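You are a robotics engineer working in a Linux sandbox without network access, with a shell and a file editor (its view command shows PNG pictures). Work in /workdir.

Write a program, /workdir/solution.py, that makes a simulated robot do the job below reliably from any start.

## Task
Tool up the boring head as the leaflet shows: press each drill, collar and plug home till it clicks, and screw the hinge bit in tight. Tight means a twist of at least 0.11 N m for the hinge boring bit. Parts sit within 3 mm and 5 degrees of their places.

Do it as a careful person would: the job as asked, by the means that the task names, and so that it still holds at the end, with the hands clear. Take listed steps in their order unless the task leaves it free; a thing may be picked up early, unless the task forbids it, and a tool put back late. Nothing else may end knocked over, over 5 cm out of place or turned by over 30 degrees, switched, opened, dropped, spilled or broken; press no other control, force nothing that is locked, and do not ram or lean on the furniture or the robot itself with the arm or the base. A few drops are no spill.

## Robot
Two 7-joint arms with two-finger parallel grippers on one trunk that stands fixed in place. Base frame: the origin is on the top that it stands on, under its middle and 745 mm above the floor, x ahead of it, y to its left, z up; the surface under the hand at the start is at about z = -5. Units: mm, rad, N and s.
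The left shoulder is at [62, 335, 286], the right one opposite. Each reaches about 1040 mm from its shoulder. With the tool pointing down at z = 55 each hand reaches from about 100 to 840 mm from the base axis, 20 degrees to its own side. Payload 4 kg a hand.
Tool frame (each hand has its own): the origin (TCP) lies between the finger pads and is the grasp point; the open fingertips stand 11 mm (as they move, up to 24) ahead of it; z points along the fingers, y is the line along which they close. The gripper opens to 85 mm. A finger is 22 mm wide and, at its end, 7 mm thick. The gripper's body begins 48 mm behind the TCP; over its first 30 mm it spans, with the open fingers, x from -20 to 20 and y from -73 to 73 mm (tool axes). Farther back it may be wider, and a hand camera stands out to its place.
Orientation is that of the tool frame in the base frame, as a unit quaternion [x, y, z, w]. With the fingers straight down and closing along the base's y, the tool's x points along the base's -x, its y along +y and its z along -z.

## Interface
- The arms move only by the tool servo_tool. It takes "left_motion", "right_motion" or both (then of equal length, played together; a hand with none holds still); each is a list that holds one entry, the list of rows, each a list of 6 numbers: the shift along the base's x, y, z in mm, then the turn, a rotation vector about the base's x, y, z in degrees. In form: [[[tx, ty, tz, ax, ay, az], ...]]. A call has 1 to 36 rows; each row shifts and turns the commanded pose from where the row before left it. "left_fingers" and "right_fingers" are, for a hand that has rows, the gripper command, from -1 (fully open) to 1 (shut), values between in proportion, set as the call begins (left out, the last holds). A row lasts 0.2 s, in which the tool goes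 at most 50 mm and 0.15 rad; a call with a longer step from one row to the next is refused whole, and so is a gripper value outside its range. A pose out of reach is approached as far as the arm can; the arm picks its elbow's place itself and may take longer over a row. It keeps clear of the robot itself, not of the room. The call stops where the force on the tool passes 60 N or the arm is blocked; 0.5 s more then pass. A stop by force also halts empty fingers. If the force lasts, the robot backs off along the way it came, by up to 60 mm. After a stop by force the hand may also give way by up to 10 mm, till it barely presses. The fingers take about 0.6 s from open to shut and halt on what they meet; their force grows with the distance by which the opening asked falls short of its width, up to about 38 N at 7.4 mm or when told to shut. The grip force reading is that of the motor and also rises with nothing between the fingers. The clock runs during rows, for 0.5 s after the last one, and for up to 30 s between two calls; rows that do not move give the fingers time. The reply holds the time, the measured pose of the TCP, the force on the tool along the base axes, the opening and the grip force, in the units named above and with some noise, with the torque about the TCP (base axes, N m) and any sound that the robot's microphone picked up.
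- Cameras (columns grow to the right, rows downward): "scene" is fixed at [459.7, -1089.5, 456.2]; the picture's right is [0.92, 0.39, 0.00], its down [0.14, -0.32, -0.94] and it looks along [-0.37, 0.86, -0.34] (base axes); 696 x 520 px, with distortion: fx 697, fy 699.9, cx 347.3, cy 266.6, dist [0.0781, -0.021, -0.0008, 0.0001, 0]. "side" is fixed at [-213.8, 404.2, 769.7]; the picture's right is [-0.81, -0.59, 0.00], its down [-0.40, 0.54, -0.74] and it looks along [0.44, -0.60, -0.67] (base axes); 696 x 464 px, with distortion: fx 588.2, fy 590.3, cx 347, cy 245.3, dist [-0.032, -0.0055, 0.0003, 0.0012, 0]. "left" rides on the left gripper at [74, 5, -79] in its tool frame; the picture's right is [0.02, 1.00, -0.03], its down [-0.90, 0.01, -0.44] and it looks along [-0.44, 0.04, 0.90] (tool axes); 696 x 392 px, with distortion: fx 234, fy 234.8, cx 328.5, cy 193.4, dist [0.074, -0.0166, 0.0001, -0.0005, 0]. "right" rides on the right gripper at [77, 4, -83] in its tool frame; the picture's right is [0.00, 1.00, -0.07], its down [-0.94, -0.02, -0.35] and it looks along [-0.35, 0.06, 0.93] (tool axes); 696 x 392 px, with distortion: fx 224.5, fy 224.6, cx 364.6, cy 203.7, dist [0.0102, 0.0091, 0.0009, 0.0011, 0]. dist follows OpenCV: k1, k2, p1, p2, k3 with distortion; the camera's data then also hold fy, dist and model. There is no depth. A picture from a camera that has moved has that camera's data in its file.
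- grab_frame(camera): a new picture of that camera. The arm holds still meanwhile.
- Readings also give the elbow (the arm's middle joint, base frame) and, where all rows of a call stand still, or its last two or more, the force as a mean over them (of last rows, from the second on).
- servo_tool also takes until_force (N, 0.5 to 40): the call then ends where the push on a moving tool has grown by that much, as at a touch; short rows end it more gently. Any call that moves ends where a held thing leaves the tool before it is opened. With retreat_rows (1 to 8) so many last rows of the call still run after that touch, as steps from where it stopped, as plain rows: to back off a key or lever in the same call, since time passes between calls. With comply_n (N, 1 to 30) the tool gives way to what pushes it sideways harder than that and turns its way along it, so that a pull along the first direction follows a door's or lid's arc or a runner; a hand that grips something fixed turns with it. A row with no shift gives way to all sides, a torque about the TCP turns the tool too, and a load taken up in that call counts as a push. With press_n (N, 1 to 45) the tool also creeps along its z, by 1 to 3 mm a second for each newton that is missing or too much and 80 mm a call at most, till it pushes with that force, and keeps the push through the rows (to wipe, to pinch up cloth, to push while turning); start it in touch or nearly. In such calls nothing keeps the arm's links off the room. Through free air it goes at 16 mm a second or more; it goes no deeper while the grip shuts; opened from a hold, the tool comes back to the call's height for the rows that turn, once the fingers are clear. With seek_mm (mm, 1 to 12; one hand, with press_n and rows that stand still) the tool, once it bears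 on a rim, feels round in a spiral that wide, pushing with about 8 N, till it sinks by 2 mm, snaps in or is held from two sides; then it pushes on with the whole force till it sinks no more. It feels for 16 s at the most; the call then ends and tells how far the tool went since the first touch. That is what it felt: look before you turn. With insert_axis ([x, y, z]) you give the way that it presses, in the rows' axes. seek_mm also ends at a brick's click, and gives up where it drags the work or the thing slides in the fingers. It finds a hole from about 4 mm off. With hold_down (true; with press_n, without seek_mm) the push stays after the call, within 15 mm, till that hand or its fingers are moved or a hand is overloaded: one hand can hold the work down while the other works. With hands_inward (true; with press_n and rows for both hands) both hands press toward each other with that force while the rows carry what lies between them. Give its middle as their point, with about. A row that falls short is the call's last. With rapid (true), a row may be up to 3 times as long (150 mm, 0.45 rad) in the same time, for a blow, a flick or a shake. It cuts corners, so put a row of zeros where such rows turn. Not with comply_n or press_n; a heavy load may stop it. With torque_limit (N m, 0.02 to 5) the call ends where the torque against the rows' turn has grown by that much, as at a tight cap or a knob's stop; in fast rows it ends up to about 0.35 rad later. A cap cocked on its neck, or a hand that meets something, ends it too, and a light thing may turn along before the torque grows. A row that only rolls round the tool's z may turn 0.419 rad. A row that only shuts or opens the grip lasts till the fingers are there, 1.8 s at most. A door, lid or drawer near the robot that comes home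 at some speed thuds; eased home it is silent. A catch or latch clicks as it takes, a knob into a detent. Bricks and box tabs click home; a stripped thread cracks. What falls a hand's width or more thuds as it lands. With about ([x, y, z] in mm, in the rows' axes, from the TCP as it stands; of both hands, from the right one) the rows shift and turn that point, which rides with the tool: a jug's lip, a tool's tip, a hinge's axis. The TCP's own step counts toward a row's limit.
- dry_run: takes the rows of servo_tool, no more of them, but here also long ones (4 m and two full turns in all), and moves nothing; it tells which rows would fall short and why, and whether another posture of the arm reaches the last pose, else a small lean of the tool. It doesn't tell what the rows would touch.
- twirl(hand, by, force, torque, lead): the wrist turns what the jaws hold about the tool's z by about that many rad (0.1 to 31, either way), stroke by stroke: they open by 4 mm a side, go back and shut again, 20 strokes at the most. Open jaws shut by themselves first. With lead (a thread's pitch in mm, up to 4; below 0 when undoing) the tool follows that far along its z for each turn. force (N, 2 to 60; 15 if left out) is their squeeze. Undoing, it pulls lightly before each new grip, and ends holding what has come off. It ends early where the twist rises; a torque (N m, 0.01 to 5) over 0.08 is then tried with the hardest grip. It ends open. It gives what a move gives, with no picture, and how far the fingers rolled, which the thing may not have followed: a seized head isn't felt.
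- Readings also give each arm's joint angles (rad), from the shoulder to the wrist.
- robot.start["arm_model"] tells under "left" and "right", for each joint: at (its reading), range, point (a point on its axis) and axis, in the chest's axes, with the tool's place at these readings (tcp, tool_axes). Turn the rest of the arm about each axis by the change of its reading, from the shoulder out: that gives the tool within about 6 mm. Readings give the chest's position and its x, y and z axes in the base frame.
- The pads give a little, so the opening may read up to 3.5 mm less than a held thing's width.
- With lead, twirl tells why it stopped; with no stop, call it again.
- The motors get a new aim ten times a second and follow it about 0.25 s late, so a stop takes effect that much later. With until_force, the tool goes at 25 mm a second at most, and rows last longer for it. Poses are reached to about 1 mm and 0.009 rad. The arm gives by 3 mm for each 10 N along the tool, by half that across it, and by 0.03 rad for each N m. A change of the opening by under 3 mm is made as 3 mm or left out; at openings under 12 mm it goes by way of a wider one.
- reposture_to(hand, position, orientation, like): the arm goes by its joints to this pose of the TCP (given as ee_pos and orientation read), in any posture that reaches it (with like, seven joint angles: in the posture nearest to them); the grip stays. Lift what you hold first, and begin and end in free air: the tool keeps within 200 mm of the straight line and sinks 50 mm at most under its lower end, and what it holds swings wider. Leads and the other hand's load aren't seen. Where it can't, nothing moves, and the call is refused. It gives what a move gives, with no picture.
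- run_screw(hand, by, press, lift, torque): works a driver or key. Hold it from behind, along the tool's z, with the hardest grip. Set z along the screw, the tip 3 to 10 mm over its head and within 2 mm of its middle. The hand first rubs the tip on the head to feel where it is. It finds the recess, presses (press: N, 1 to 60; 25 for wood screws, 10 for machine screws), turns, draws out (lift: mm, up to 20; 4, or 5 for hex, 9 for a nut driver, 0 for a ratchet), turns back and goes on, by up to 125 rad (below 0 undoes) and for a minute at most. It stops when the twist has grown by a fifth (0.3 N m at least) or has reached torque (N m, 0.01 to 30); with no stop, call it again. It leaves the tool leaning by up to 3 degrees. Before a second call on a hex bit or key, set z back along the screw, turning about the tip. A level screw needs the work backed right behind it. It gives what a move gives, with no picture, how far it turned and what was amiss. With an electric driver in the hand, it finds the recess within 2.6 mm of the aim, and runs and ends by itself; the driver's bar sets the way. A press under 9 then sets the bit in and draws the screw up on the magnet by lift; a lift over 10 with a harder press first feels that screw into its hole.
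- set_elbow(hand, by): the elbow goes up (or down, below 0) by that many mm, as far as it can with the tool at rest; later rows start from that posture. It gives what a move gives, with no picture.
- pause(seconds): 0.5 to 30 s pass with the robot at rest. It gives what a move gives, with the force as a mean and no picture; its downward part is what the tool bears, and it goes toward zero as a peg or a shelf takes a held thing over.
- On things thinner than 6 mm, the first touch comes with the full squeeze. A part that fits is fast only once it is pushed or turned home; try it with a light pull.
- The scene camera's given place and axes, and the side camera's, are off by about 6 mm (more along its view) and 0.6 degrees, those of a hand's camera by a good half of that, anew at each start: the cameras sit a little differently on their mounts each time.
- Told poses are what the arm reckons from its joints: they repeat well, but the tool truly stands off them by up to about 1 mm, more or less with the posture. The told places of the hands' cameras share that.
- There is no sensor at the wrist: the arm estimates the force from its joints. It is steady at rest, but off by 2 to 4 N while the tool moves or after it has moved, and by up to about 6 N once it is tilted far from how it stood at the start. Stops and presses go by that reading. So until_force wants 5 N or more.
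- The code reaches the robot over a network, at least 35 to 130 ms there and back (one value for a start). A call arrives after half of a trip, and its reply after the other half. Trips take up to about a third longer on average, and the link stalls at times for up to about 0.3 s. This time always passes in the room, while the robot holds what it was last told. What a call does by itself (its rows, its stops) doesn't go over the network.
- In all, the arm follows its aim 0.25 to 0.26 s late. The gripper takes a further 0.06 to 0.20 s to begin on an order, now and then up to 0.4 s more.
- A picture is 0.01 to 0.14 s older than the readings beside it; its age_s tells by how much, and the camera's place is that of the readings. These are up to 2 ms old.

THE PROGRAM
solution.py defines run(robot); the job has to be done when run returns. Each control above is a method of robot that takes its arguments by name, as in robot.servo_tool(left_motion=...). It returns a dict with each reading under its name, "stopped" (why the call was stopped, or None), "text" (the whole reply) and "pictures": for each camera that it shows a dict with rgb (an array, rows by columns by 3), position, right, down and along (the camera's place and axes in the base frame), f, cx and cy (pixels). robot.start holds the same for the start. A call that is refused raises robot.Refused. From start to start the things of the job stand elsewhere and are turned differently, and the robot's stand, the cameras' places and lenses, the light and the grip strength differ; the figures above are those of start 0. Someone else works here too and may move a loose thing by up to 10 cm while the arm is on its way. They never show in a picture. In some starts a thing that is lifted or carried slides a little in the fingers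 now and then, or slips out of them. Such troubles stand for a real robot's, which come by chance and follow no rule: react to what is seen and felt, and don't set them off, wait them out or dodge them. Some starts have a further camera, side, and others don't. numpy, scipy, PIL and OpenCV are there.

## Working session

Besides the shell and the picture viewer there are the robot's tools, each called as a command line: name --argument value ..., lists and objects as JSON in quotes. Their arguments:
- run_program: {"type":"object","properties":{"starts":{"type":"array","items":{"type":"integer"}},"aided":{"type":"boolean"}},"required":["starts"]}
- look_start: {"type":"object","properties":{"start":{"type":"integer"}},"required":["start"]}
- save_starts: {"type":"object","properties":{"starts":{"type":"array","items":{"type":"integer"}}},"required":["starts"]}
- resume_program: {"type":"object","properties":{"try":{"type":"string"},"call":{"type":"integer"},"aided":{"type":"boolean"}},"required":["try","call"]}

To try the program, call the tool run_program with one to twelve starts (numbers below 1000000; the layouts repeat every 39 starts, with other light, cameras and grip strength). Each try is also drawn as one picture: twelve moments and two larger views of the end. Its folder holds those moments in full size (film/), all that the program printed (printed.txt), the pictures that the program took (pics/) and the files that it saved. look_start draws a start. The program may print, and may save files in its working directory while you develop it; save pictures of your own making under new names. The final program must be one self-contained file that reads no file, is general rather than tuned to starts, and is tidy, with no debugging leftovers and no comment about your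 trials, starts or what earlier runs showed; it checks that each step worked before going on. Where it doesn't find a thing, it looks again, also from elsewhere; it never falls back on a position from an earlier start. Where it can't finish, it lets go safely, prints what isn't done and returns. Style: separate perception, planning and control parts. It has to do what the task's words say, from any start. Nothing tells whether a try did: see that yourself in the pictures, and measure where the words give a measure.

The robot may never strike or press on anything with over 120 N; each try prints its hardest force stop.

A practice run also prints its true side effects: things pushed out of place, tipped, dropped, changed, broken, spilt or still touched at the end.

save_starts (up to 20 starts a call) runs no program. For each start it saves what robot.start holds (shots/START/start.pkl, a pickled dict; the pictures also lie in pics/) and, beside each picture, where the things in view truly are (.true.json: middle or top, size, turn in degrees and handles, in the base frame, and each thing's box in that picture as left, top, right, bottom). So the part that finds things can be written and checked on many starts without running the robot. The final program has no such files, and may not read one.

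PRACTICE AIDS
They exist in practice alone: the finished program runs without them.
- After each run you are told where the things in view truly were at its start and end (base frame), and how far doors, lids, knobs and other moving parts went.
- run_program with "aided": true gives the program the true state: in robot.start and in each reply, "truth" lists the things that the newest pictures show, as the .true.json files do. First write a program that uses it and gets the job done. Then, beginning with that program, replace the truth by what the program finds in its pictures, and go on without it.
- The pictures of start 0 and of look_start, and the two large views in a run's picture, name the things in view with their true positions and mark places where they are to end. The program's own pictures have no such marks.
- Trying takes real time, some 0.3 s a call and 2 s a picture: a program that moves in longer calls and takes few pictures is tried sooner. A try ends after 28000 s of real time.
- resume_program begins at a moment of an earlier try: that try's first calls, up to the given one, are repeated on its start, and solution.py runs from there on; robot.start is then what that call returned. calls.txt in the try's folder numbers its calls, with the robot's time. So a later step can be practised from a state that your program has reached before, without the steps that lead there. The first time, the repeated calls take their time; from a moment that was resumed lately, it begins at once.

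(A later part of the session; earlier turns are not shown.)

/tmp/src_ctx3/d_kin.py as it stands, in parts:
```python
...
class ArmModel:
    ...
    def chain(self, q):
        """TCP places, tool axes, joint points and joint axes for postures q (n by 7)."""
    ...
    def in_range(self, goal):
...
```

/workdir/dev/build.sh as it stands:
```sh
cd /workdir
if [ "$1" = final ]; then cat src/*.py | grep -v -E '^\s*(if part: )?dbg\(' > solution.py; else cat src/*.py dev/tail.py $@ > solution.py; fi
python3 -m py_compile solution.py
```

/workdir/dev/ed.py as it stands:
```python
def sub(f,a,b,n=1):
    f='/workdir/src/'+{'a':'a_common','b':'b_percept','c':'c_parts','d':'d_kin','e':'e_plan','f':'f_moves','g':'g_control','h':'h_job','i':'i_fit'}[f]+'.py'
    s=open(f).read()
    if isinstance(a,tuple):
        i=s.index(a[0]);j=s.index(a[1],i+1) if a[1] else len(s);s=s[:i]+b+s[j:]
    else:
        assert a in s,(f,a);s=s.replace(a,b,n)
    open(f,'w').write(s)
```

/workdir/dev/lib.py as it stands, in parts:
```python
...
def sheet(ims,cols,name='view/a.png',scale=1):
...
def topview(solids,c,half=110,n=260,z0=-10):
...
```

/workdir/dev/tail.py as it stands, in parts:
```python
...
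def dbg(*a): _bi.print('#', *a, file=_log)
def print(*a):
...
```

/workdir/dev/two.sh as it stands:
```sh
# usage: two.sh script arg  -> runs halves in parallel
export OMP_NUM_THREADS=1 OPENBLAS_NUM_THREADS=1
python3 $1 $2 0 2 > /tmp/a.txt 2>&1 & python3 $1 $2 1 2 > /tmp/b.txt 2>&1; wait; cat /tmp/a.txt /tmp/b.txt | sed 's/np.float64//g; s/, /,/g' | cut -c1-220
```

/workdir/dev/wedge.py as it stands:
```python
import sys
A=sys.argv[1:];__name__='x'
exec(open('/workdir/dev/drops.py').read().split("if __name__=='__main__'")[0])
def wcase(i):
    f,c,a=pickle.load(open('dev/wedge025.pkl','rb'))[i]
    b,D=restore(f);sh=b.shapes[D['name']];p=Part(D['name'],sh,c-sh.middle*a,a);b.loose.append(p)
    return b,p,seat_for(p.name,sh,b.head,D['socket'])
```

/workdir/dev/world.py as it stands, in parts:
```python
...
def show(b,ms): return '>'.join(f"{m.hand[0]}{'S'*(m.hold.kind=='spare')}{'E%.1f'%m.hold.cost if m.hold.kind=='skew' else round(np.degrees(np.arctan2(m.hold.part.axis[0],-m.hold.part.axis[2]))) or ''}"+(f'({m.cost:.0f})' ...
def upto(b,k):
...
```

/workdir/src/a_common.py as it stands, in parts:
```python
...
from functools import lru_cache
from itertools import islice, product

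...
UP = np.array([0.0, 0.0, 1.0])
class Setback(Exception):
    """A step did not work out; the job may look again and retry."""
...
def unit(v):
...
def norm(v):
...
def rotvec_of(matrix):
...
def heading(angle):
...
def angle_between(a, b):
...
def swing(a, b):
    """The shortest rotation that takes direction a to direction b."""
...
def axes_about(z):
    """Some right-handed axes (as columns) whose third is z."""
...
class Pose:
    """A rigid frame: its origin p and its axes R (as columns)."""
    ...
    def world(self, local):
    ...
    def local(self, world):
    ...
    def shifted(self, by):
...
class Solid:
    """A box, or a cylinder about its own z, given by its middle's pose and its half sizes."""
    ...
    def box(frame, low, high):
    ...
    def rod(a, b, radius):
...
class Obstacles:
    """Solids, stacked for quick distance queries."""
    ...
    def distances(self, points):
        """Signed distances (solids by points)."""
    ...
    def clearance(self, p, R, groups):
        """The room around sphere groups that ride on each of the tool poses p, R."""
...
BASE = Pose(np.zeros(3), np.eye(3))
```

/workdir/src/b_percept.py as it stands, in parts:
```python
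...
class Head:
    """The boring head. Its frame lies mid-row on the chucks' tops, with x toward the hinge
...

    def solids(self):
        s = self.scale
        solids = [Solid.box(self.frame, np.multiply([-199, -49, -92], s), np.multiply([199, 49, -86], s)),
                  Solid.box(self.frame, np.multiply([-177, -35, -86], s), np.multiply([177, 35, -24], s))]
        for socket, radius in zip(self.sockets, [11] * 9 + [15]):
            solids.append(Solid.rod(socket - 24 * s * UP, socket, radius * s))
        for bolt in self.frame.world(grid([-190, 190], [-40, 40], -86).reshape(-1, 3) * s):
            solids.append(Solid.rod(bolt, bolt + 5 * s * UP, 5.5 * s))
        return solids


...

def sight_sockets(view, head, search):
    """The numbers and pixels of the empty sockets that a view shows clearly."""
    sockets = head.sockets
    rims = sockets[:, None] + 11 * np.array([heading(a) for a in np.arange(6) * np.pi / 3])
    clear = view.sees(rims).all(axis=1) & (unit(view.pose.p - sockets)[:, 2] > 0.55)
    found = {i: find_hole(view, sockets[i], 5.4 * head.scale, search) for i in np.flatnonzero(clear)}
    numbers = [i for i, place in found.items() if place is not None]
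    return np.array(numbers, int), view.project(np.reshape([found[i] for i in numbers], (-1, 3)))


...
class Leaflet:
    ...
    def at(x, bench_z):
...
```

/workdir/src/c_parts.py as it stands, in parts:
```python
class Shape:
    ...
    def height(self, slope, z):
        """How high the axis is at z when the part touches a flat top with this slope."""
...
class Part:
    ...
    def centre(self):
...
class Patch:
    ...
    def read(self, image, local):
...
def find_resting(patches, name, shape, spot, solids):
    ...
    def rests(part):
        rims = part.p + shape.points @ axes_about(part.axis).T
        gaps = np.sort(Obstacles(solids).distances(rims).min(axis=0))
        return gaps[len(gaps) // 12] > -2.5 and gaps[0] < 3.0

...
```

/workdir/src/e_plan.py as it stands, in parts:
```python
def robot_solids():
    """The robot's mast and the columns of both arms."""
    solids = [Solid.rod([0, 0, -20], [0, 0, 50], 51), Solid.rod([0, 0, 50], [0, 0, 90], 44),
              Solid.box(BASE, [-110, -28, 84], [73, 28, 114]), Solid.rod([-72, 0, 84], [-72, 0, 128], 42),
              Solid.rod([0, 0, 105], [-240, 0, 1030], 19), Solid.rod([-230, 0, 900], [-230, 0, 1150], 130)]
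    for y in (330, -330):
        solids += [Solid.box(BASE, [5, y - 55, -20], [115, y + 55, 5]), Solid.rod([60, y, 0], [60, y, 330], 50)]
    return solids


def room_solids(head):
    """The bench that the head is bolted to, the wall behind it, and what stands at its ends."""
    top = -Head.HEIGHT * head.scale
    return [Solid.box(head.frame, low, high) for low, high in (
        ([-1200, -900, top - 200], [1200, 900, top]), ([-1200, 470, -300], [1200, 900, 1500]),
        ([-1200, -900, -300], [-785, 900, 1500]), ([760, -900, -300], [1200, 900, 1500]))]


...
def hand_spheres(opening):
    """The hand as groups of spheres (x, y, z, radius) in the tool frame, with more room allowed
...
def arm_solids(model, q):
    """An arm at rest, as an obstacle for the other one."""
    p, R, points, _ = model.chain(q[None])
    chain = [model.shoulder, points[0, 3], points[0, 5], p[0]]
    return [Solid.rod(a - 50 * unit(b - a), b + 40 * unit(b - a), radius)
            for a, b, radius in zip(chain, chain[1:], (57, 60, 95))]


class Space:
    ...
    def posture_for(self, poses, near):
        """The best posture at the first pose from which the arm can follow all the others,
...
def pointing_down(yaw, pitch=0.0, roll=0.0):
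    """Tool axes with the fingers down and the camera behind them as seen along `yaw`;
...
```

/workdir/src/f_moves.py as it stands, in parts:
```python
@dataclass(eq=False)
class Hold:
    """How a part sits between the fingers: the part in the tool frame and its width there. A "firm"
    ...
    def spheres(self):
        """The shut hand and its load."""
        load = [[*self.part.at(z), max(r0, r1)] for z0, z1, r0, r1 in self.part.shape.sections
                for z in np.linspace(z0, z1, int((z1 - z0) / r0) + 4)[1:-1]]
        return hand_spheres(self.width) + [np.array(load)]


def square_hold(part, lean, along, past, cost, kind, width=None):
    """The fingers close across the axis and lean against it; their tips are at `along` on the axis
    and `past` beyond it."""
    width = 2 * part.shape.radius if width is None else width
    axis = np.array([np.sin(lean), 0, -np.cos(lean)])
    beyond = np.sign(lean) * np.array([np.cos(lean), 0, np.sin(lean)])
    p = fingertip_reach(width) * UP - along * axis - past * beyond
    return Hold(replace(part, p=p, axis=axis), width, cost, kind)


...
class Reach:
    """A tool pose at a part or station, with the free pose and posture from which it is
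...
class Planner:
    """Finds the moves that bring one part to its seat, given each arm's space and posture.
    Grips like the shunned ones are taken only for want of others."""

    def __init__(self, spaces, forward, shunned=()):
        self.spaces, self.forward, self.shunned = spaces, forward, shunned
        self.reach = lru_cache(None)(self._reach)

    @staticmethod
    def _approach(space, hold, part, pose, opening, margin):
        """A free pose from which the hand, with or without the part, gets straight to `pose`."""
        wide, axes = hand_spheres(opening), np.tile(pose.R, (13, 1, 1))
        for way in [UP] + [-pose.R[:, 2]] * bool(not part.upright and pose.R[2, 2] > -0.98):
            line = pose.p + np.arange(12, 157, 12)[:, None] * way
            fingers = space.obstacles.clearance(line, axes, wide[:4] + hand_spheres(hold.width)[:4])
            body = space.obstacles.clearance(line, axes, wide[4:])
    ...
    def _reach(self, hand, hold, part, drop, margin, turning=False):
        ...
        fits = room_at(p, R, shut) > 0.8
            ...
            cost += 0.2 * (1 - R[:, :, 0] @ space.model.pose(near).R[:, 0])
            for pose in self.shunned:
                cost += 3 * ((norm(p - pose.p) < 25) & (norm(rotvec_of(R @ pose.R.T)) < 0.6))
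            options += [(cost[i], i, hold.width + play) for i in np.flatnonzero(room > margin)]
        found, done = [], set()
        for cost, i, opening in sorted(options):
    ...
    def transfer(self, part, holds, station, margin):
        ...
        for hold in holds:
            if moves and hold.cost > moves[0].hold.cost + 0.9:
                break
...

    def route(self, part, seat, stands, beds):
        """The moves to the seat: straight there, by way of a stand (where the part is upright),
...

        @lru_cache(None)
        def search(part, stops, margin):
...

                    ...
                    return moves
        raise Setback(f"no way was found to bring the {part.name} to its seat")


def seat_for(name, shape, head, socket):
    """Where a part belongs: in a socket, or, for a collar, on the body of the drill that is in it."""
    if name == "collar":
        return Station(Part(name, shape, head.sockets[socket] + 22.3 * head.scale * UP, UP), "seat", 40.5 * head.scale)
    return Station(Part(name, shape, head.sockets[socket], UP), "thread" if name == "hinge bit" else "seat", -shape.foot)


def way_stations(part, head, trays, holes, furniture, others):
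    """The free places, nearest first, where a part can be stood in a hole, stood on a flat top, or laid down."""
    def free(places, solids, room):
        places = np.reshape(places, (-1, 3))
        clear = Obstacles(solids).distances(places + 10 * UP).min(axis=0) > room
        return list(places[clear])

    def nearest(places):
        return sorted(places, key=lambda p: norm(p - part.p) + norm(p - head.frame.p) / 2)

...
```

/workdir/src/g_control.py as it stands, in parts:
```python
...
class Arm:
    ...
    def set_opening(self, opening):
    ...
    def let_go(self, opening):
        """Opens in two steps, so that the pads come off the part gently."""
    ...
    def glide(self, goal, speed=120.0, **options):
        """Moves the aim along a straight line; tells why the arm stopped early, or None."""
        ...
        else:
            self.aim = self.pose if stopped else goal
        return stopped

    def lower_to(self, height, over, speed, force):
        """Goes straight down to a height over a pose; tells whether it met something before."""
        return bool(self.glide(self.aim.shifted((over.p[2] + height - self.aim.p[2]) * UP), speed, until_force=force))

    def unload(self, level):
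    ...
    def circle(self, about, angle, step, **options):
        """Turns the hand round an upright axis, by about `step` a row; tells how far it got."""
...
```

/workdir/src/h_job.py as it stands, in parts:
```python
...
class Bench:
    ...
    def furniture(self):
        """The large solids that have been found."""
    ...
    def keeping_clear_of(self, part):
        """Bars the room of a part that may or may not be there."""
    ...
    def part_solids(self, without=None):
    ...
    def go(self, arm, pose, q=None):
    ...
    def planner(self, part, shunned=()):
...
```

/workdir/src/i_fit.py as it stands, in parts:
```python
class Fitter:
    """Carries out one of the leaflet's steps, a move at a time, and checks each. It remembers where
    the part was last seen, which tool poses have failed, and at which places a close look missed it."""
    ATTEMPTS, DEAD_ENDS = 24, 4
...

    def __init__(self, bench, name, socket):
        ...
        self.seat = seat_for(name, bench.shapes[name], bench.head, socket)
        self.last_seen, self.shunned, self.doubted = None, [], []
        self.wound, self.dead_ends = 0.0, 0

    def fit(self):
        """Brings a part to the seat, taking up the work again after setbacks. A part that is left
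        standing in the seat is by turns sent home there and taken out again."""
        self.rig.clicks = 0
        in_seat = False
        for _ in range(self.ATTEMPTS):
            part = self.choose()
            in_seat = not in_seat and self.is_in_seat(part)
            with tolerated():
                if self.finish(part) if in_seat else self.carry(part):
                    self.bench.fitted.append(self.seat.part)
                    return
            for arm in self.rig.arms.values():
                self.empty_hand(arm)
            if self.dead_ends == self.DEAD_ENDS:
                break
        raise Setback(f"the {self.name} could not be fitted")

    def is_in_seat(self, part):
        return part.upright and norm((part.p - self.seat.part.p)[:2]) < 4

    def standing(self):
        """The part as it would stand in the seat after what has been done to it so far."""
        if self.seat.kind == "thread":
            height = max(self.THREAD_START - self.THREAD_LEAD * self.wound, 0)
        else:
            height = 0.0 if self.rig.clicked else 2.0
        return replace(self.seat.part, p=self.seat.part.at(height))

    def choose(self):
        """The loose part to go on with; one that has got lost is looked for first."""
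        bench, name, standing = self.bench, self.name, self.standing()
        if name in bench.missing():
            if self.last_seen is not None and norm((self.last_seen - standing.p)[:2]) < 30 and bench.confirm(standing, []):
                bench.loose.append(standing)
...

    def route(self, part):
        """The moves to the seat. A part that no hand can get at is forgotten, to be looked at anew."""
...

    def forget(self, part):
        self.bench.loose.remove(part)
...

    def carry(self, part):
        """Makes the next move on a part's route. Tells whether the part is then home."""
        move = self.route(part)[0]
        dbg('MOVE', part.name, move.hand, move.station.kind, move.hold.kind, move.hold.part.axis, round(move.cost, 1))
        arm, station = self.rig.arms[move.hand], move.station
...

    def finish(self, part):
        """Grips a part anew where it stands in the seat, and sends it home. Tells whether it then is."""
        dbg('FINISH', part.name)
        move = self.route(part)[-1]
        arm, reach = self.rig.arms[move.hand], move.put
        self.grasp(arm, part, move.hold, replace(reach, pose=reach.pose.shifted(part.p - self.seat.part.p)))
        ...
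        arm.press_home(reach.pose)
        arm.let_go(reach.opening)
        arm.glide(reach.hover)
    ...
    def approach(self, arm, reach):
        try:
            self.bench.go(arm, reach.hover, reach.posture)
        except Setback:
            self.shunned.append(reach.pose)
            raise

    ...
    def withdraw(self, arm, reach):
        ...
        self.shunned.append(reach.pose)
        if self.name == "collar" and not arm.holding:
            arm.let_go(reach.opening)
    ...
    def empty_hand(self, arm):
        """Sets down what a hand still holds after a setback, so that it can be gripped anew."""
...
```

```bash
cd /workdir; export OMP_NUM_THREADS=1 OPENBLAS_NUM_THREADS=1; cat > /tmp/e.py <<'E'
from ed import sub
sub('e','''    for y in (330, -330):
        solids += [Solid.box(BASE, [5, y - 55, -20], [115, y + 55, 5]), Solid.rod([60, y, 0], [60, y, 330], 50)]
    return solids
''','''    return solids + [Solid.rod([60, y, -20], [60, y, 330], 48.5) for y in (330, -330)]
''')
sub('e',('    """The bench that the head is bolted to','@lru_cache'),'''    """The bench that the head is bolted to, with the plates under the arms' columns, the wall
    behind it, and what stands at its ends."""
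    top = -Head.HEIGHT * head.scale
    solids = [Solid.box(head.frame, low, high) for low, high in (
        ([-1200, -900, top - 200], [1200, 900, top]), ([-1200, 470, -300], [1200, 900, 1500]),
        ([-1200, -900, -300], [-785, 900, 1500]), ([760, -900, -300], [1200, 900, 1500]))]
    return solids + [Solid.box(BASE, [8, y - 52, -30], [112, y + 52, head.bench_z + 0.1]) for y in (330, -330)]


''')
sub('e','''    return [Solid.rod(a - 50 * unit(b - a), b + 40 * unit(b - a), radius)
            for a, b, radius in zip(chain, chain[1:], (57, 60, 95))]
''','''    links = [Solid.rod(a - 50 * unit(b - a), b + 40 * unit(b - a), radius)
             for a, b, radius in zip(chain, chain[1:], (57, 60, 95))]
    return links + [Solid.rod(model.shoulder - 50 * UP, model.shoulder + 55 * UP, 66)]
''')
sub('c','''    def solids(self):
        return [Solid.rod(self.at(z0), self.at(z1), max(r0, r1)) for z0, z1, r0, r1 in self.shape.sections]
''','''    def solids(self):
        return [Solid.rod(self.at(z0), self.at(z1), max(r0, r1)) for z0, z1, r0, r1 in self.shape.sections]

    def spheres(self):
        return np.array([[*self.at(z), max(r0, r1)] for z0, z1, r0, r1 in self.shape.sections
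                         for z in np.linspace(z0, z1, int((z1 - z0) / r0) + 4)[1:-1]])

    def edge_points(self):
        return self.p + self.shape.points @ axes_about(self.axis).T
''')
sub('c','''        rims = part.p + shape.points @ axes_about(part.axis).T
        gaps = np.sort(Obstacles(solids).distances(rims).min(axis=0))
''','''        gaps = np.sort(Obstacles(solids).distances(part.edge_points()).min(axis=0))
''')
sub('f',('        load = [[*self.part.at(z)','\n\ndef square_hold'),'''        return hand_spheres(self.width) + [self.part.spheres()]
''')
sub('f','''@dataclass(eq=False)
class Station:''','''def ways_out(part, obstacles):
    """The level shifts along which a part is free to slide, those that lead farthest into the open first."""
    def gap(points):
        return obstacles.distances(points).min(axis=0)

    def openness(shift):
        heights = np.array([15, 40, 100])
        return (gap(part.at(part.shape.balance) + shift + heights[:, None] * UP) / (heights + 10)).mean() - norm(shift) / 800

    edges, shifts = part.edge_points(), []
    least = np.clip(gap(edges).min() - 1, -6, -1)
    for angle in np.arange(24) * np.pi / 12:
        line = takewhile(lambda shift: gap(edges + shift).min() > least, np.arange(5, 71, 5)[:, None] * heading(angle))
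        shifts += list(line)[:1:-4]
    return sorted(shifts, key=openness, reverse=True)


def poses_behind(part, way):
    """Poses of a shut hand with its fingertips just behind a part, for pushing it this way; the best first."""
    frame = Pose(part.at(part.shape.balance), np.column_stack([way, np.cross(UP, way), UP]))
    low, high = np.percentile(frame.local(part.edge_points()), [0, 100], axis=0)
    fingers, options = np.vstack(hand_spheres(0)[:4]), []
    leans = [UP] + [UP + lean * heading(a) for lean in (0.35, 0.7, 1.1) for a in np.arange(8) * np.pi / 4]
    for lean, eighths in product(leans, range(8)):
        R = swing(UP, lean) @ pointing_down(eighths * np.pi / 4)
        front, side, under = (fingers[:, :3] @ R.T + fingers[:, 3:] * [1, 0, -1]).T
        raised = under - under.min()
        tips = np.array([front[raised < high[2] - low[2]].max(), side[raised < 6].mean(), under.min()])
        for aside, over in product(np.linspace(low[1], high[1], 5), (3, 8)):
            cost = angle_between(lean, UP) + abs(aside) / 12 + over / 6 + eighths % 2 / 2
            options.append((cost, Pose(frame.world([low[0] - 3, aside, low[2] + over] - tips), frame.R @ R)))
    return [pose for _, pose in sorted(options, key=lambda option: option[0])]


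@dataclass(eq=False)
class Station:''')
sub('a','import islice, product','import islice, product, takewhile')
sub('f','''    Grips like the shunned ones are taken only for want of others."""''','''    Poses like the shunned ones are taken only for want of others, and not at all after three failures."""''')
sub('f','''    @staticmethod
    def _approach(''','''    def _failures(self, p, R):
        """How many of the shunned poses each of these tool poses is like."""
        alike = [(norm(p - pose.p) < 25) & (norm(rotvec_of(R @ pose.R.T)) < 0.6) for pose in self.shunned]
        return sum(alike, np.zeros(len(p)))

    @staticmethod
    def _approach(''')
sub('f',('            for pose in self.shunned:\n                cost += 3','        found, done = [], set()'),'''            failures = self._failures(p, R)
            options += [(cost[i] + 3 * failures[i], i, hold.width + play) for i in np.flatnonzero((room > margin) & (failures < 3))]
''')
sub('f','moves[0].hold.cost + 0.9:','moves[0].hold.cost + 0.9 + len(self.shunned):')
sub('f','''        raise Setback(f"no way was found to bring the {part.name} to its seat")
''','''        raise Setback(f"no way was found to bring the {part.name} to its seat")

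    def shove(self, part):
        """A hand, its reach behind a part, and the shift that pushes the part toward the open."""
        for shift in ways_out(part, self.spaces["left"][0].obstacles):
            poses = poses_behind(part, unit(shift))
            for hand, (space, near) in self.spaces.items():
                p, R = np.array([pose.p for pose in poses]), np.array([pose.R for pose in poses])
                keep = self._failures(p, R) == 0
                for share, back, margin in [(k / 8, 0, 2) for k in range(9)] + [(k, b, 2 + b / 12) for k in (0, 1) for b in (15, 30, 50)]:
                    p, R = p[keep], R[keep]
                    keep = space.obstacles.clearance(p + share * shift - back * R[:, :, 2], R, hand_spheres(0)) > margin
                for pose in islice(filter(space.model.in_range, map(Pose, p[keep], R[keep])), 25):
                    hover = pose.shifted(-50 * pose.R[:, 2])
                    posture, effort = space.posture_for([hover, pose, pose.shifted(shift), hover.shifted(shift)], near)
                    if posture is not None:
                        return hand, Reach(pose, hover, posture, 0.0, effort), shift
        raise Setback(f"no hand can get at the {part.name}")
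''')
sub('g','''            self.aim = self.pose if stopped else goal
        return stopped

    def lower_to''','''            self.aim = self.pose if stopped else goal
        if not stopped and norm(self.pose.p - goal.p) > 7 + 0.4 * norm(self.read("force")):
            self.aim = self.pose
            raise Setback(f"the {self.hand} arm fell short of {goal.p.round()}")
        return stopped

    def lower_to''')
sub('i',('    def fit(self):','    def is_in_seat'),'''    def fit(self):
        """Brings a part to the seat, taking up the work again after setbacks. A part that is left
        standing in the seat is by turns sent home there and taken out again."""
        self.rig.clicks = 0
        in_seat = False
        for _ in range(self.ATTEMPTS):
            part, self.aimed = self.choose(), []
            in_seat = not in_seat and self.is_in_seat(part)
            try:
                if self.advance(part, in_seat):
                    self.bench.fitted.append(self.seat.part)
                    return
            except Setback as setback:
                print(setback)
                self.shunned += self.aimed[-1:]
            for arm in self.rig.arms.values():
                self.empty_hand(arm)
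            if self.dead_ends == self.DEAD_ENDS:
                break
        raise Setback(f"the {self.name} could not be fitted")

    def advance(self, part, in_seat):
        """Does the next thing that a part needs. Tells whether it is then home."""
        try:
            moves = self.bench.route(part, self.seat, self.shunned)
        except Setback as setback:
            print(setback)
            self.dead_ends += 1
            self.shunned = []
            self.shove(part)
            return False
        return self.finish(part, moves[-1]) if in_seat else self.carry(part, moves[0])

''')
sub('i',('    def route(self, part):','    def forget'),'')
sub('i','''    def carry(self, part):
        """Makes the next move on a part's route. Tells whether the part is then home."""
        move = self.route(part)[0]
''','''    def shove(self, part):
        """Pushes a part that no hand can grip toward the open, with the shut fingertips."""
        self.forget(part)
        hand, reach, shift = self.bench.planner(part, self.shoved).shove(part)
        dbg('SHOVE', hand, shift, reach.pose.R[:, 2])
        self.shoved.append(reach.pose)
        arm = self.rig.arms[hand]
        arm.set_opening(0)
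        with self.bench.keeping_clear_of(part):
            self.bench.go(arm, reach.hover, reach.posture)
        if not arm.glide(reach.pose, speed=25, until_force=7) or norm(arm.pose.p - reach.pose.p) < 3:
            arm.glide(arm.aim.shifted(shift), speed=20, until_force=10)
        arm.glide(arm.aim.shifted(reach.hover.p - reach.pose.p))

    def carry(self, part, move):
        """Makes the next move on a part's route. Tells whether the part is then home."""
''')
sub('i','    def finish(self, part):','    def finish(self, part, move):')
sub('i','        move = self.route(part)[-1]\n','')
sub('i',('        try:\n            self.bench.go(arm, reach.hover, reach.posture)','    def sight'),'''        self.aimed.append(reach.pose)
        self.bench.go(arm, reach.hover, reach.posture)

''')
sub('i','''        self.shunned.append(reach.pose)
        arm.let_go(reach.opening)''','''        arm.let_go(reach.opening)''')
sub('i','''        self.shunned.append(reach.pose)
        if self.name == "collar"''','''        if self.name == "collar"''')
sub('i','        self.last_seen, self.shunned, self.doubted = None, [], []\n','        self.last_seen, self.doubted = None, []\n        self.aimed, self.shunned, self.shoved = [], [], []\n')
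sub('i','24, 4\n','24, 6\n')
sub('i','''which tool poses have failed, and at which places a close look missed it."""''','''at which places a close look missed it, and which tool poses it has aimed
    for in this attempt, has failed with, or has shoved from."""''')
E
PYTHONPATH=dev python3 /tmp/e.py; sh dev/build.sh
cat > /tmp/h.py <<'E'
exec(open('/workdir/dev/wedge.py').read())
for i in range(int(A[1]),6,2):
    b,p,seat=wcase(i);out=[];t=time.time()
    for k in range(5):
        try: out.append(show(b,b.route(p,seat)));break
        except Setback: pass
        try: h,r,s=b.planner(p).shove(p)
        except Setback: out.append('NONE');break
        out.append(f'{h[0]}{s[:2].round()}lean{np.degrees(angle_between(r.pose.R[:,2],-UP)):.0f}');p.p=p.p+s-3*unit(s)
    print(i,p.name,out,round(time.time()-t))
E
sh dev/two.sh /tmp/h.py x
```

```text
0 plug ['l[70.  0.]lean48','lS-135>l-38>l'] 12
2 thin orange drill ['r[-70.   0.]lean19','rS-90>r-45>r'] 7
4 plug ['rS-112>r-53>r'] 5
1 thick black drill ['r[ 26. -15.]lean19','l[-10.  17.]lean35','r[ 11. -11.]lean19','l[-7. 13.]lean35','r[ 11. -11.]lean19'] 17
3 thick orange drill ['r[-48.  13.]lean35','l[ 0. 55.]lean48','r-45>r'] 6
5 hinge bit ['r[24. -6.]lean19','rS68>r-53>r~180'] 13
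```

```bash
cd /workdir; cat > dev/wedge2.py <<'E'
exec(open('/workdir/dev/wedge.py').read())
import signal
class TO(Exception): pass
def hh(*a): raise TO()
signal.signal(signal.SIGALRM,hh)
def scase(i):
    rng=np.random.default_rng(i);n=int(rng.integers(39));n=n if n!=26 else 3;b=world(n)
    k=[7,9,11,3,8,10][i//2%6];p,seat=upto(b,k);sh=p.shape;H=b.head
    O=Obstacles([s for s in b.furniture()+b.part_solids(p) if s.pose.p[2]+s.half[2]>H.bench_z+1])
    what=rng.choice(['mast','mast','colR','colR','colL','any'])
    for _ in range(1000):
        c={'mast':[0,0],'colR':[60,-330],'colL':[60,330],'any':H.frame.world([rng.uniform(-400,400),rng.uniform(-50,250),0])[:2]}[what]
        d=heading(rng.uniform(0,6.3));ax=np.cos(sh.lying_slope)*heading(rng.uniform(0,6.3))+np.sin(sh.lying_slope)*UP
        if what!='any' and d@unit(H.frame.world([H.frame.local([*c,0])[0],0,0])-[*c,0])<-0.2: continue
        if 'drill' in p.name and what!='any': ax=unit(np.cross(d,UP)*rng.choice([-1,1])+0.3*ax)
        p.axis=ax;p.p=np.array([*c,H.bench_z+sh.height(sh.lying_slope,sh.middle)])+d*100-sh.middle*ax
        if O.distances(p.edge_points()).min()<1: continue
        for _ in range(100):
            if O.distances(p.edge_points()).min()<-0.5: return b,p,seat,f'{i} L{n} {what} {p.name[-6:]} {p.centre[:2].round()}'
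            p.p=p.p-d
if A and A[0]!='x':
  lo,hi=map(int,A[0].split('-'))
  for i in range(lo+int(A[1]),hi,2):
    b,p,seat,tag=scase(i);out=[];t=time.time();sv=[];signal.alarm(70)
    try:
      for k in range(6):
        try: b.route(p,seat);out.append('ok');break
        except Setback: pass
        try: h,r,s=b.planner(p,sv).shove(p)
        except Setback: out.append('NONE');break
        out.append(f'{h[0]}{norm(s):.0f}');p.p=p.p+s-3*unit(s);sv.append(r.pose)
    except TO: out.append('TIMEOUT')
    signal.alarm(0)
    print(tag if out[-1]!='ok' else '',*out,f'{time.time()-t:.0f}s',end=';\n' if out[-1]!='ok' or i%16>13 else ';',flush=True)
  print()
E
timeout 570 sh dev/two.sh dev/wedge2.py 0-72
```

```text
 l70 ok 8s;2 L32 mast collar [57. 21.] NONE 12s;
 ok 8s; l70 ok 5s; l40 ok 13s;10 L30 any collar [359. 102.] r30 l20 l15 l15 l15 NONE 64s;
 r70 ok 7s; l70 ok 8s;
 ok 7s; ok 3s;20 L34 mast plug [61. -4.] NONE 17s;
 r70 ok 9s; ok 2s; l70 ok 9s; ok 5s;30 L4 mast  drill [ 46. -32.] l35 l15 NONE 41s;
 ok 4s; l70 ok 8s; ok 4s; l70 ok 8s; l70 ok 12s; l70 ok 7s; l70 ok 6s; ok 2s;
 l70 r15 r15 ok 25s; l70 ok 9s; l20 ok 16s; l70 ok 5s; l70 ok 8s; r70 ok 11s; l70 ok 4s; l70 ok 8s;
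 ok 4s; ok 3s; r70 ok 10s;70 L25 colR collar [  67. -273.] l35 l25 l15 l25 TIMEOUT 70s;

 r70 ok 6s; ok 3s; l70 ok 13s; ok 3s; r70 ok 11s; ok 4s;13 L34 any plug [ 597. -176.] l30 NONE 20s;
 l30 l50 ok 22s;
 ok 6s; l70 ok 4s; ok 2s; l70 l50 ok 11s; ok 2s; l70 l50 ok 12s; ok 5s;31 L21 any  drill [339.  46.] r25 NONE 13s;
 ok 3s; l70 ok 6s; l70 l70 ok 11s; l70 ok 9s;41 L25 any ge bit [ 450. -199.] l35 r15 NONE 21s;
 r70 ok 5s; r70 ok 7s; l70 ok 8s;
 l70 ok 13s;51 L14 any collar [ 520. -343.] l30 NONE 21s;
 l70 ok 6s; l70 ok 7s; l30 l70 ok 21s; r70 ok 10s; l70 ok 9s; l70 ok 7s;
 ok 8s; l70 ok 6s; r70 ok 6s; ok 5s;
```

```bash
cd /workdir; export OMP_NUM_THREADS=1 OPENBLAS_NUM_THREADS=1; cat > /tmp/h.py <<'E'
import sys;sys.argv=['x','x']
exec(open('/workdir/dev/wedge2.py').read())
ims=[]
for i in (2,20,30,70,10,13,41,51):
    b,p,seat,tag=scase(i);ims.append(topview(b.furniture()+b.part_solids(),p.centre,200,240))
    cv2.circle(ims[-1],(120,120),8,(255,255,255),1)
    if i in(2,20,70):
        pl=b.planner(p);W=ways_out(p,pl.spaces['left'][0].obstacles);print(tag,len(W))
        for shift in W[:14:2]:
            poses=poses_behind(p,unit(shift));o=[]
            for hand,(space,near) in pl.spaces.items():
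                P,R=np.array([x.p for x in poses]),np.array([x.R for x in poses]);r=space.obstacles.clearance(P,R,hand_spheres(0));o.append((round(r.max(),1),int((r>2).sum()),sum(space.model.in_range(x) for x,y in zip(poses,r) if y>2)))
            print('  ',shift[:2].round(),np.array(o).tolist())
sheet(ims,4)
E
timeout 550 python3 /tmp/h.py
```

```text
2 L32 mast collar [57. 21.] 20
   [39. 10.] [[-24.2, 0.0, 0.0], [-24.2, 0.0, 0.0]]
   [30. 17.] [[-22.0, 0.0, 0.0], [-22.0, 0.0, 0.0]]
   [58. 16.] [[-24.2, 0.0, 0.0], [-24.2, 0.0, 0.0]]
   [48. 27.] [[-22.0, 0.0, 0.0], [-22.0, 0.0, 0.0]]
   [19. -5.] [[-6.7, 0.0, 0.0], [-6.7, 0.0, 0.0]]
   [13.  7.] [[-22.0, 0.0, 0.0], [-22.0, 0.0, 0.0]]
   [18. 18.] [[-16.9, 0.0, 0.0], [-16.9, 0.0, 0.0]]
20 L34 mast plug [61. -4.] 33
   [ 18. -68.] [[-1.7, 0.0, 0.0], [-1.7, 0.0, 0.0]]
   [ -0. -70.] [[-0.8, 0.0, 0.0], [-0.8, 0.0, 0.0]]
   [ 35. -35.] [[-7.6, 0.0, 0.0], [-7.6, 0.0, 0.0]]
   [50.  0.] [[-21.5, 0.0, 0.0], [-21.5, 0.0, 0.0]]
   [ 25. -43.] [[-2.7, 0.0, 0.0], [-2.7, 0.0, 0.0]]
   [ 13. -48.] [[-1.7, 0.0, 0.0], [-1.7, 0.0, 0.0]]
   [-18. -68.] [[-1.3, 0.0, 0.0], [-1.3, 0.0, 0.0]]
70 L25 colR collar [  67. -273.] 39
   [ 0. 70.] [[-28.8, 0.0, 0.0], [-28.8, 0.0, 0.0]]
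   [18. 68.] [[-24.4, 0.0, 0.0], [-24.4, 0.0, 0.0]]
   [ 0. 50.] [[-28.8, 0.0, 0.0], [-28.8, 0.0, 0.0]]
   [-49.  49.] [[-9.6, 0.0, 0.0], [-9.6, 0.0, 0.0]]
   [25. 43.] [[-10.0, 0.0, 0.0], [-10.0, 0.0, 0.0]]
   [-61.  35.] [[0.3, 0.0, 0.0], [0.3, 0.0, 0.0]]
   [35. 61.] [[-10.0, 0.0, 0.0], [-10.0, 0.0, 0.0]]
```

View /workdir/view/a.png

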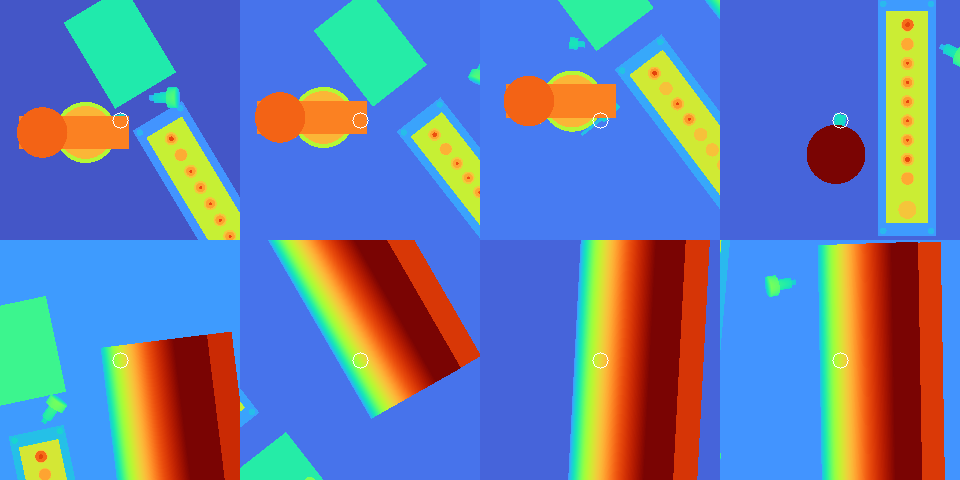

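```bash
cd /workdir && ls dev && cat dev/build.sh && wc -l dev/src/* 2>/dev/null; wc -l solution.py
```

```text
again.py
base0.py
build.sh
cam.py
cases.py
col.py
d.sh
drops.py
ed.py
fake0.py
inh.py
keep
l.sh
leaf0.py
lib.py
mkposes.py
plancases.py
poses022.pkl
rel.py
s.sh
slid.py
slid2.py
summ.py
summ2.py
summ3.py
surv.py
t.py
t2.py
tail.py
trace.py
two.sh
wedge.py
wedge025.pkl
wedge2.py
world.py
x_collect.py
x_drop.py
x_probe.py
x_rel.py
x_room.py
x_seat.py
x_sub.py
cd /workdir
if [ "$1" = final ]; then cat src/*.py | grep -v -E '^\s*(if part: )?dbg\(' > solution.py; else cat src/*.py dev/tail.py $@ > solution.py; fi
python3 -m py_compile solution.py
2485 solution.py
```

```bash
cd /workdir && sh dev/build.sh && wc -l src/*.py && cat dev/tail.py && cat dev/s.sh
```

```text
   155 src/a_common.py
   334 src/b_percept.py
   442 src/c_parts.py
   101 src/d_kin.py
   180 src/e_plan.py
   369 src/f_moves.py
   202 src/g_control.py
   343 src/h_job.py
   308 src/i_fit.py
  2434 total


# ---- development harness ----
import json as _json, time as _time, sys as _sys, pickle as _pickle, builtins as _bi
_log = open('log.txt', 'w', buffering=1)
_meta = open('views.jsonl', 'w', buffering=1)
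np.set_printoptions(suppress=True, precision=2, linewidth=200)
def dbg(*a): _bi.print('#', *a, file=_log)
def print(*a):
    _bi.print('!!', *a, file=_log)
    if str(a[0]).startswith('Stopped'): _bi.print(str(a[0])[:200])
_state = {'n': 0, 'truth': {}, 't0': _time.time()}
_call = Rig.call
def _logged(self, control, **k):
    h = k.get('hand') or k.get('camera') or ('left' if 'left_motion' in k else 'right')
    if h not in ('left', 'right'): h = 'left'
    a = {x: (np.round(np.sum(v[0], axis=0), 1).tolist() + [len(v[0])] if x.endswith('motion') else np.round(v, 2).tolist() if not isinstance(v, (str, bool)) else v) for x, v in k.items() if x not in ('hand', 'orientation', 'camera')}
    try:
        r = _call(self, control, **k)
    except Setback as e:
        _bi.print('REFUSED', control, h, a, e, file=_log); raise
    _state['n'] += 1
    if 'truth' in r: _state['truth'] = r['truth']
    g = self.reading
    if control == 'grab_frame':
        _meta.write(_json.dumps({'n': _state['n'], 'hand': k['camera'], 'p': g[h + '_ee_pos'], 'q': g[h + '_orientation'], 'open': g[h + '_opening'], 'truth': r.get('truth'), 'joints': {x: g[x + '_joint angles'] for x in ('left', 'right')}}) + '\n')
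        _state['v'] = _state.get('v', -1) + 1
        _bi.print(_state['n'], 'LOOK', h, 'view', _state['v'], file=_log); return r
    extra = {x: v for x, v in r.items() if not x.startswith(('left_', 'right_', 'chest', 'truth', 'text', 'pictures', 'time', 'left joints', 'right joints')) and v is not None}
    arm = self.arms[h]
    for x in list(extra):
        if x.startswith('stopped ') : del extra[x]
    if 'stopped' in extra: extra['stopped'] = extra['stopped'].split(': ', 1)[-1][:70]
    if arm.hold and r.get('truth'):
        c = arm.pose.world(arm.hold.part.centre); t = min(r['truth'], key=lambda t: norm(np.array(t.get('centre', [9999] * 3)) - c))
        extra['slid'] = np.round((np.array(t.get('centre', [0] * 3)) - c) @ arm.pose.R).astype(int).tolist(), int(t.get('tilt', 0) - np.degrees(angle_between(arm.pose.R @ arm.hold.part.axis, UP)))
    if 'like' in a: extra['dq'] = round(float(np.abs(np.array(a.pop('like')) - g[h + '_joint angles']).max()), 2); a.pop('position'); extra['q'] = np.round(g[h + '_joint angles'], 2).tolist()
    _bi.print(_state['n'], f"{g['time_s']:.0f}s/{_time.time() - _state['t0']:.0f}", control[:5], h[0], ' '.join(f"{x.replace(h + '_', '')[:7]}={v}" for x, v in a.items()).replace('.0,', ',').replace(', ', ','), '->', g[h + '_ee_pos'], 'F', g[h + '_force'], 'T', g[h + '_wrist_torque'][2], 'o', g[h + '_opening'], extra or '', file=_log)
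    if 'seek_mm' in k or control == 'twirl' or _state.get('verbose'): _bi.print('   TEXT', ' | '.join(l for l in r['text'].split('\n') if not l.startswith(('left_', 'right_', 'chest', 'time_s')))[:400], file=_log)
    return r
Rig.call = _logged

_run = run
def run(robot):
    import traceback, faulthandler
    faulthandler.dump_traceback_later(4800, exit=True, file=_log)
    try: _run(robot)
    except Exception:
        _bi.print(traceback.format_exc(), file=_log); raise
    faulthandler.cancel_dump_traceback_later()
    dbg('END')
for d in runs/$1_start*; do echo "== ${d#*start}: $(grep -c . $d/log.txt) refused $(grep -c REFUSED $d/log.txt) seeks $(grep -c 'seek_mm' $d/log.txt) thuds $(grep -c thud $d/log.txt) strokes $(grep '# stroke' $d/log.txt | tail -1 | cut -c10-) $(grep '# touch' $d/log.txt| cut -c3-12|tr '\n' ' ')"; grep '^!!' $d/log.txt | cut -c4-${2:-90} | uniq -c | head -${3:-8} | sed 's/^ *//'; done
```

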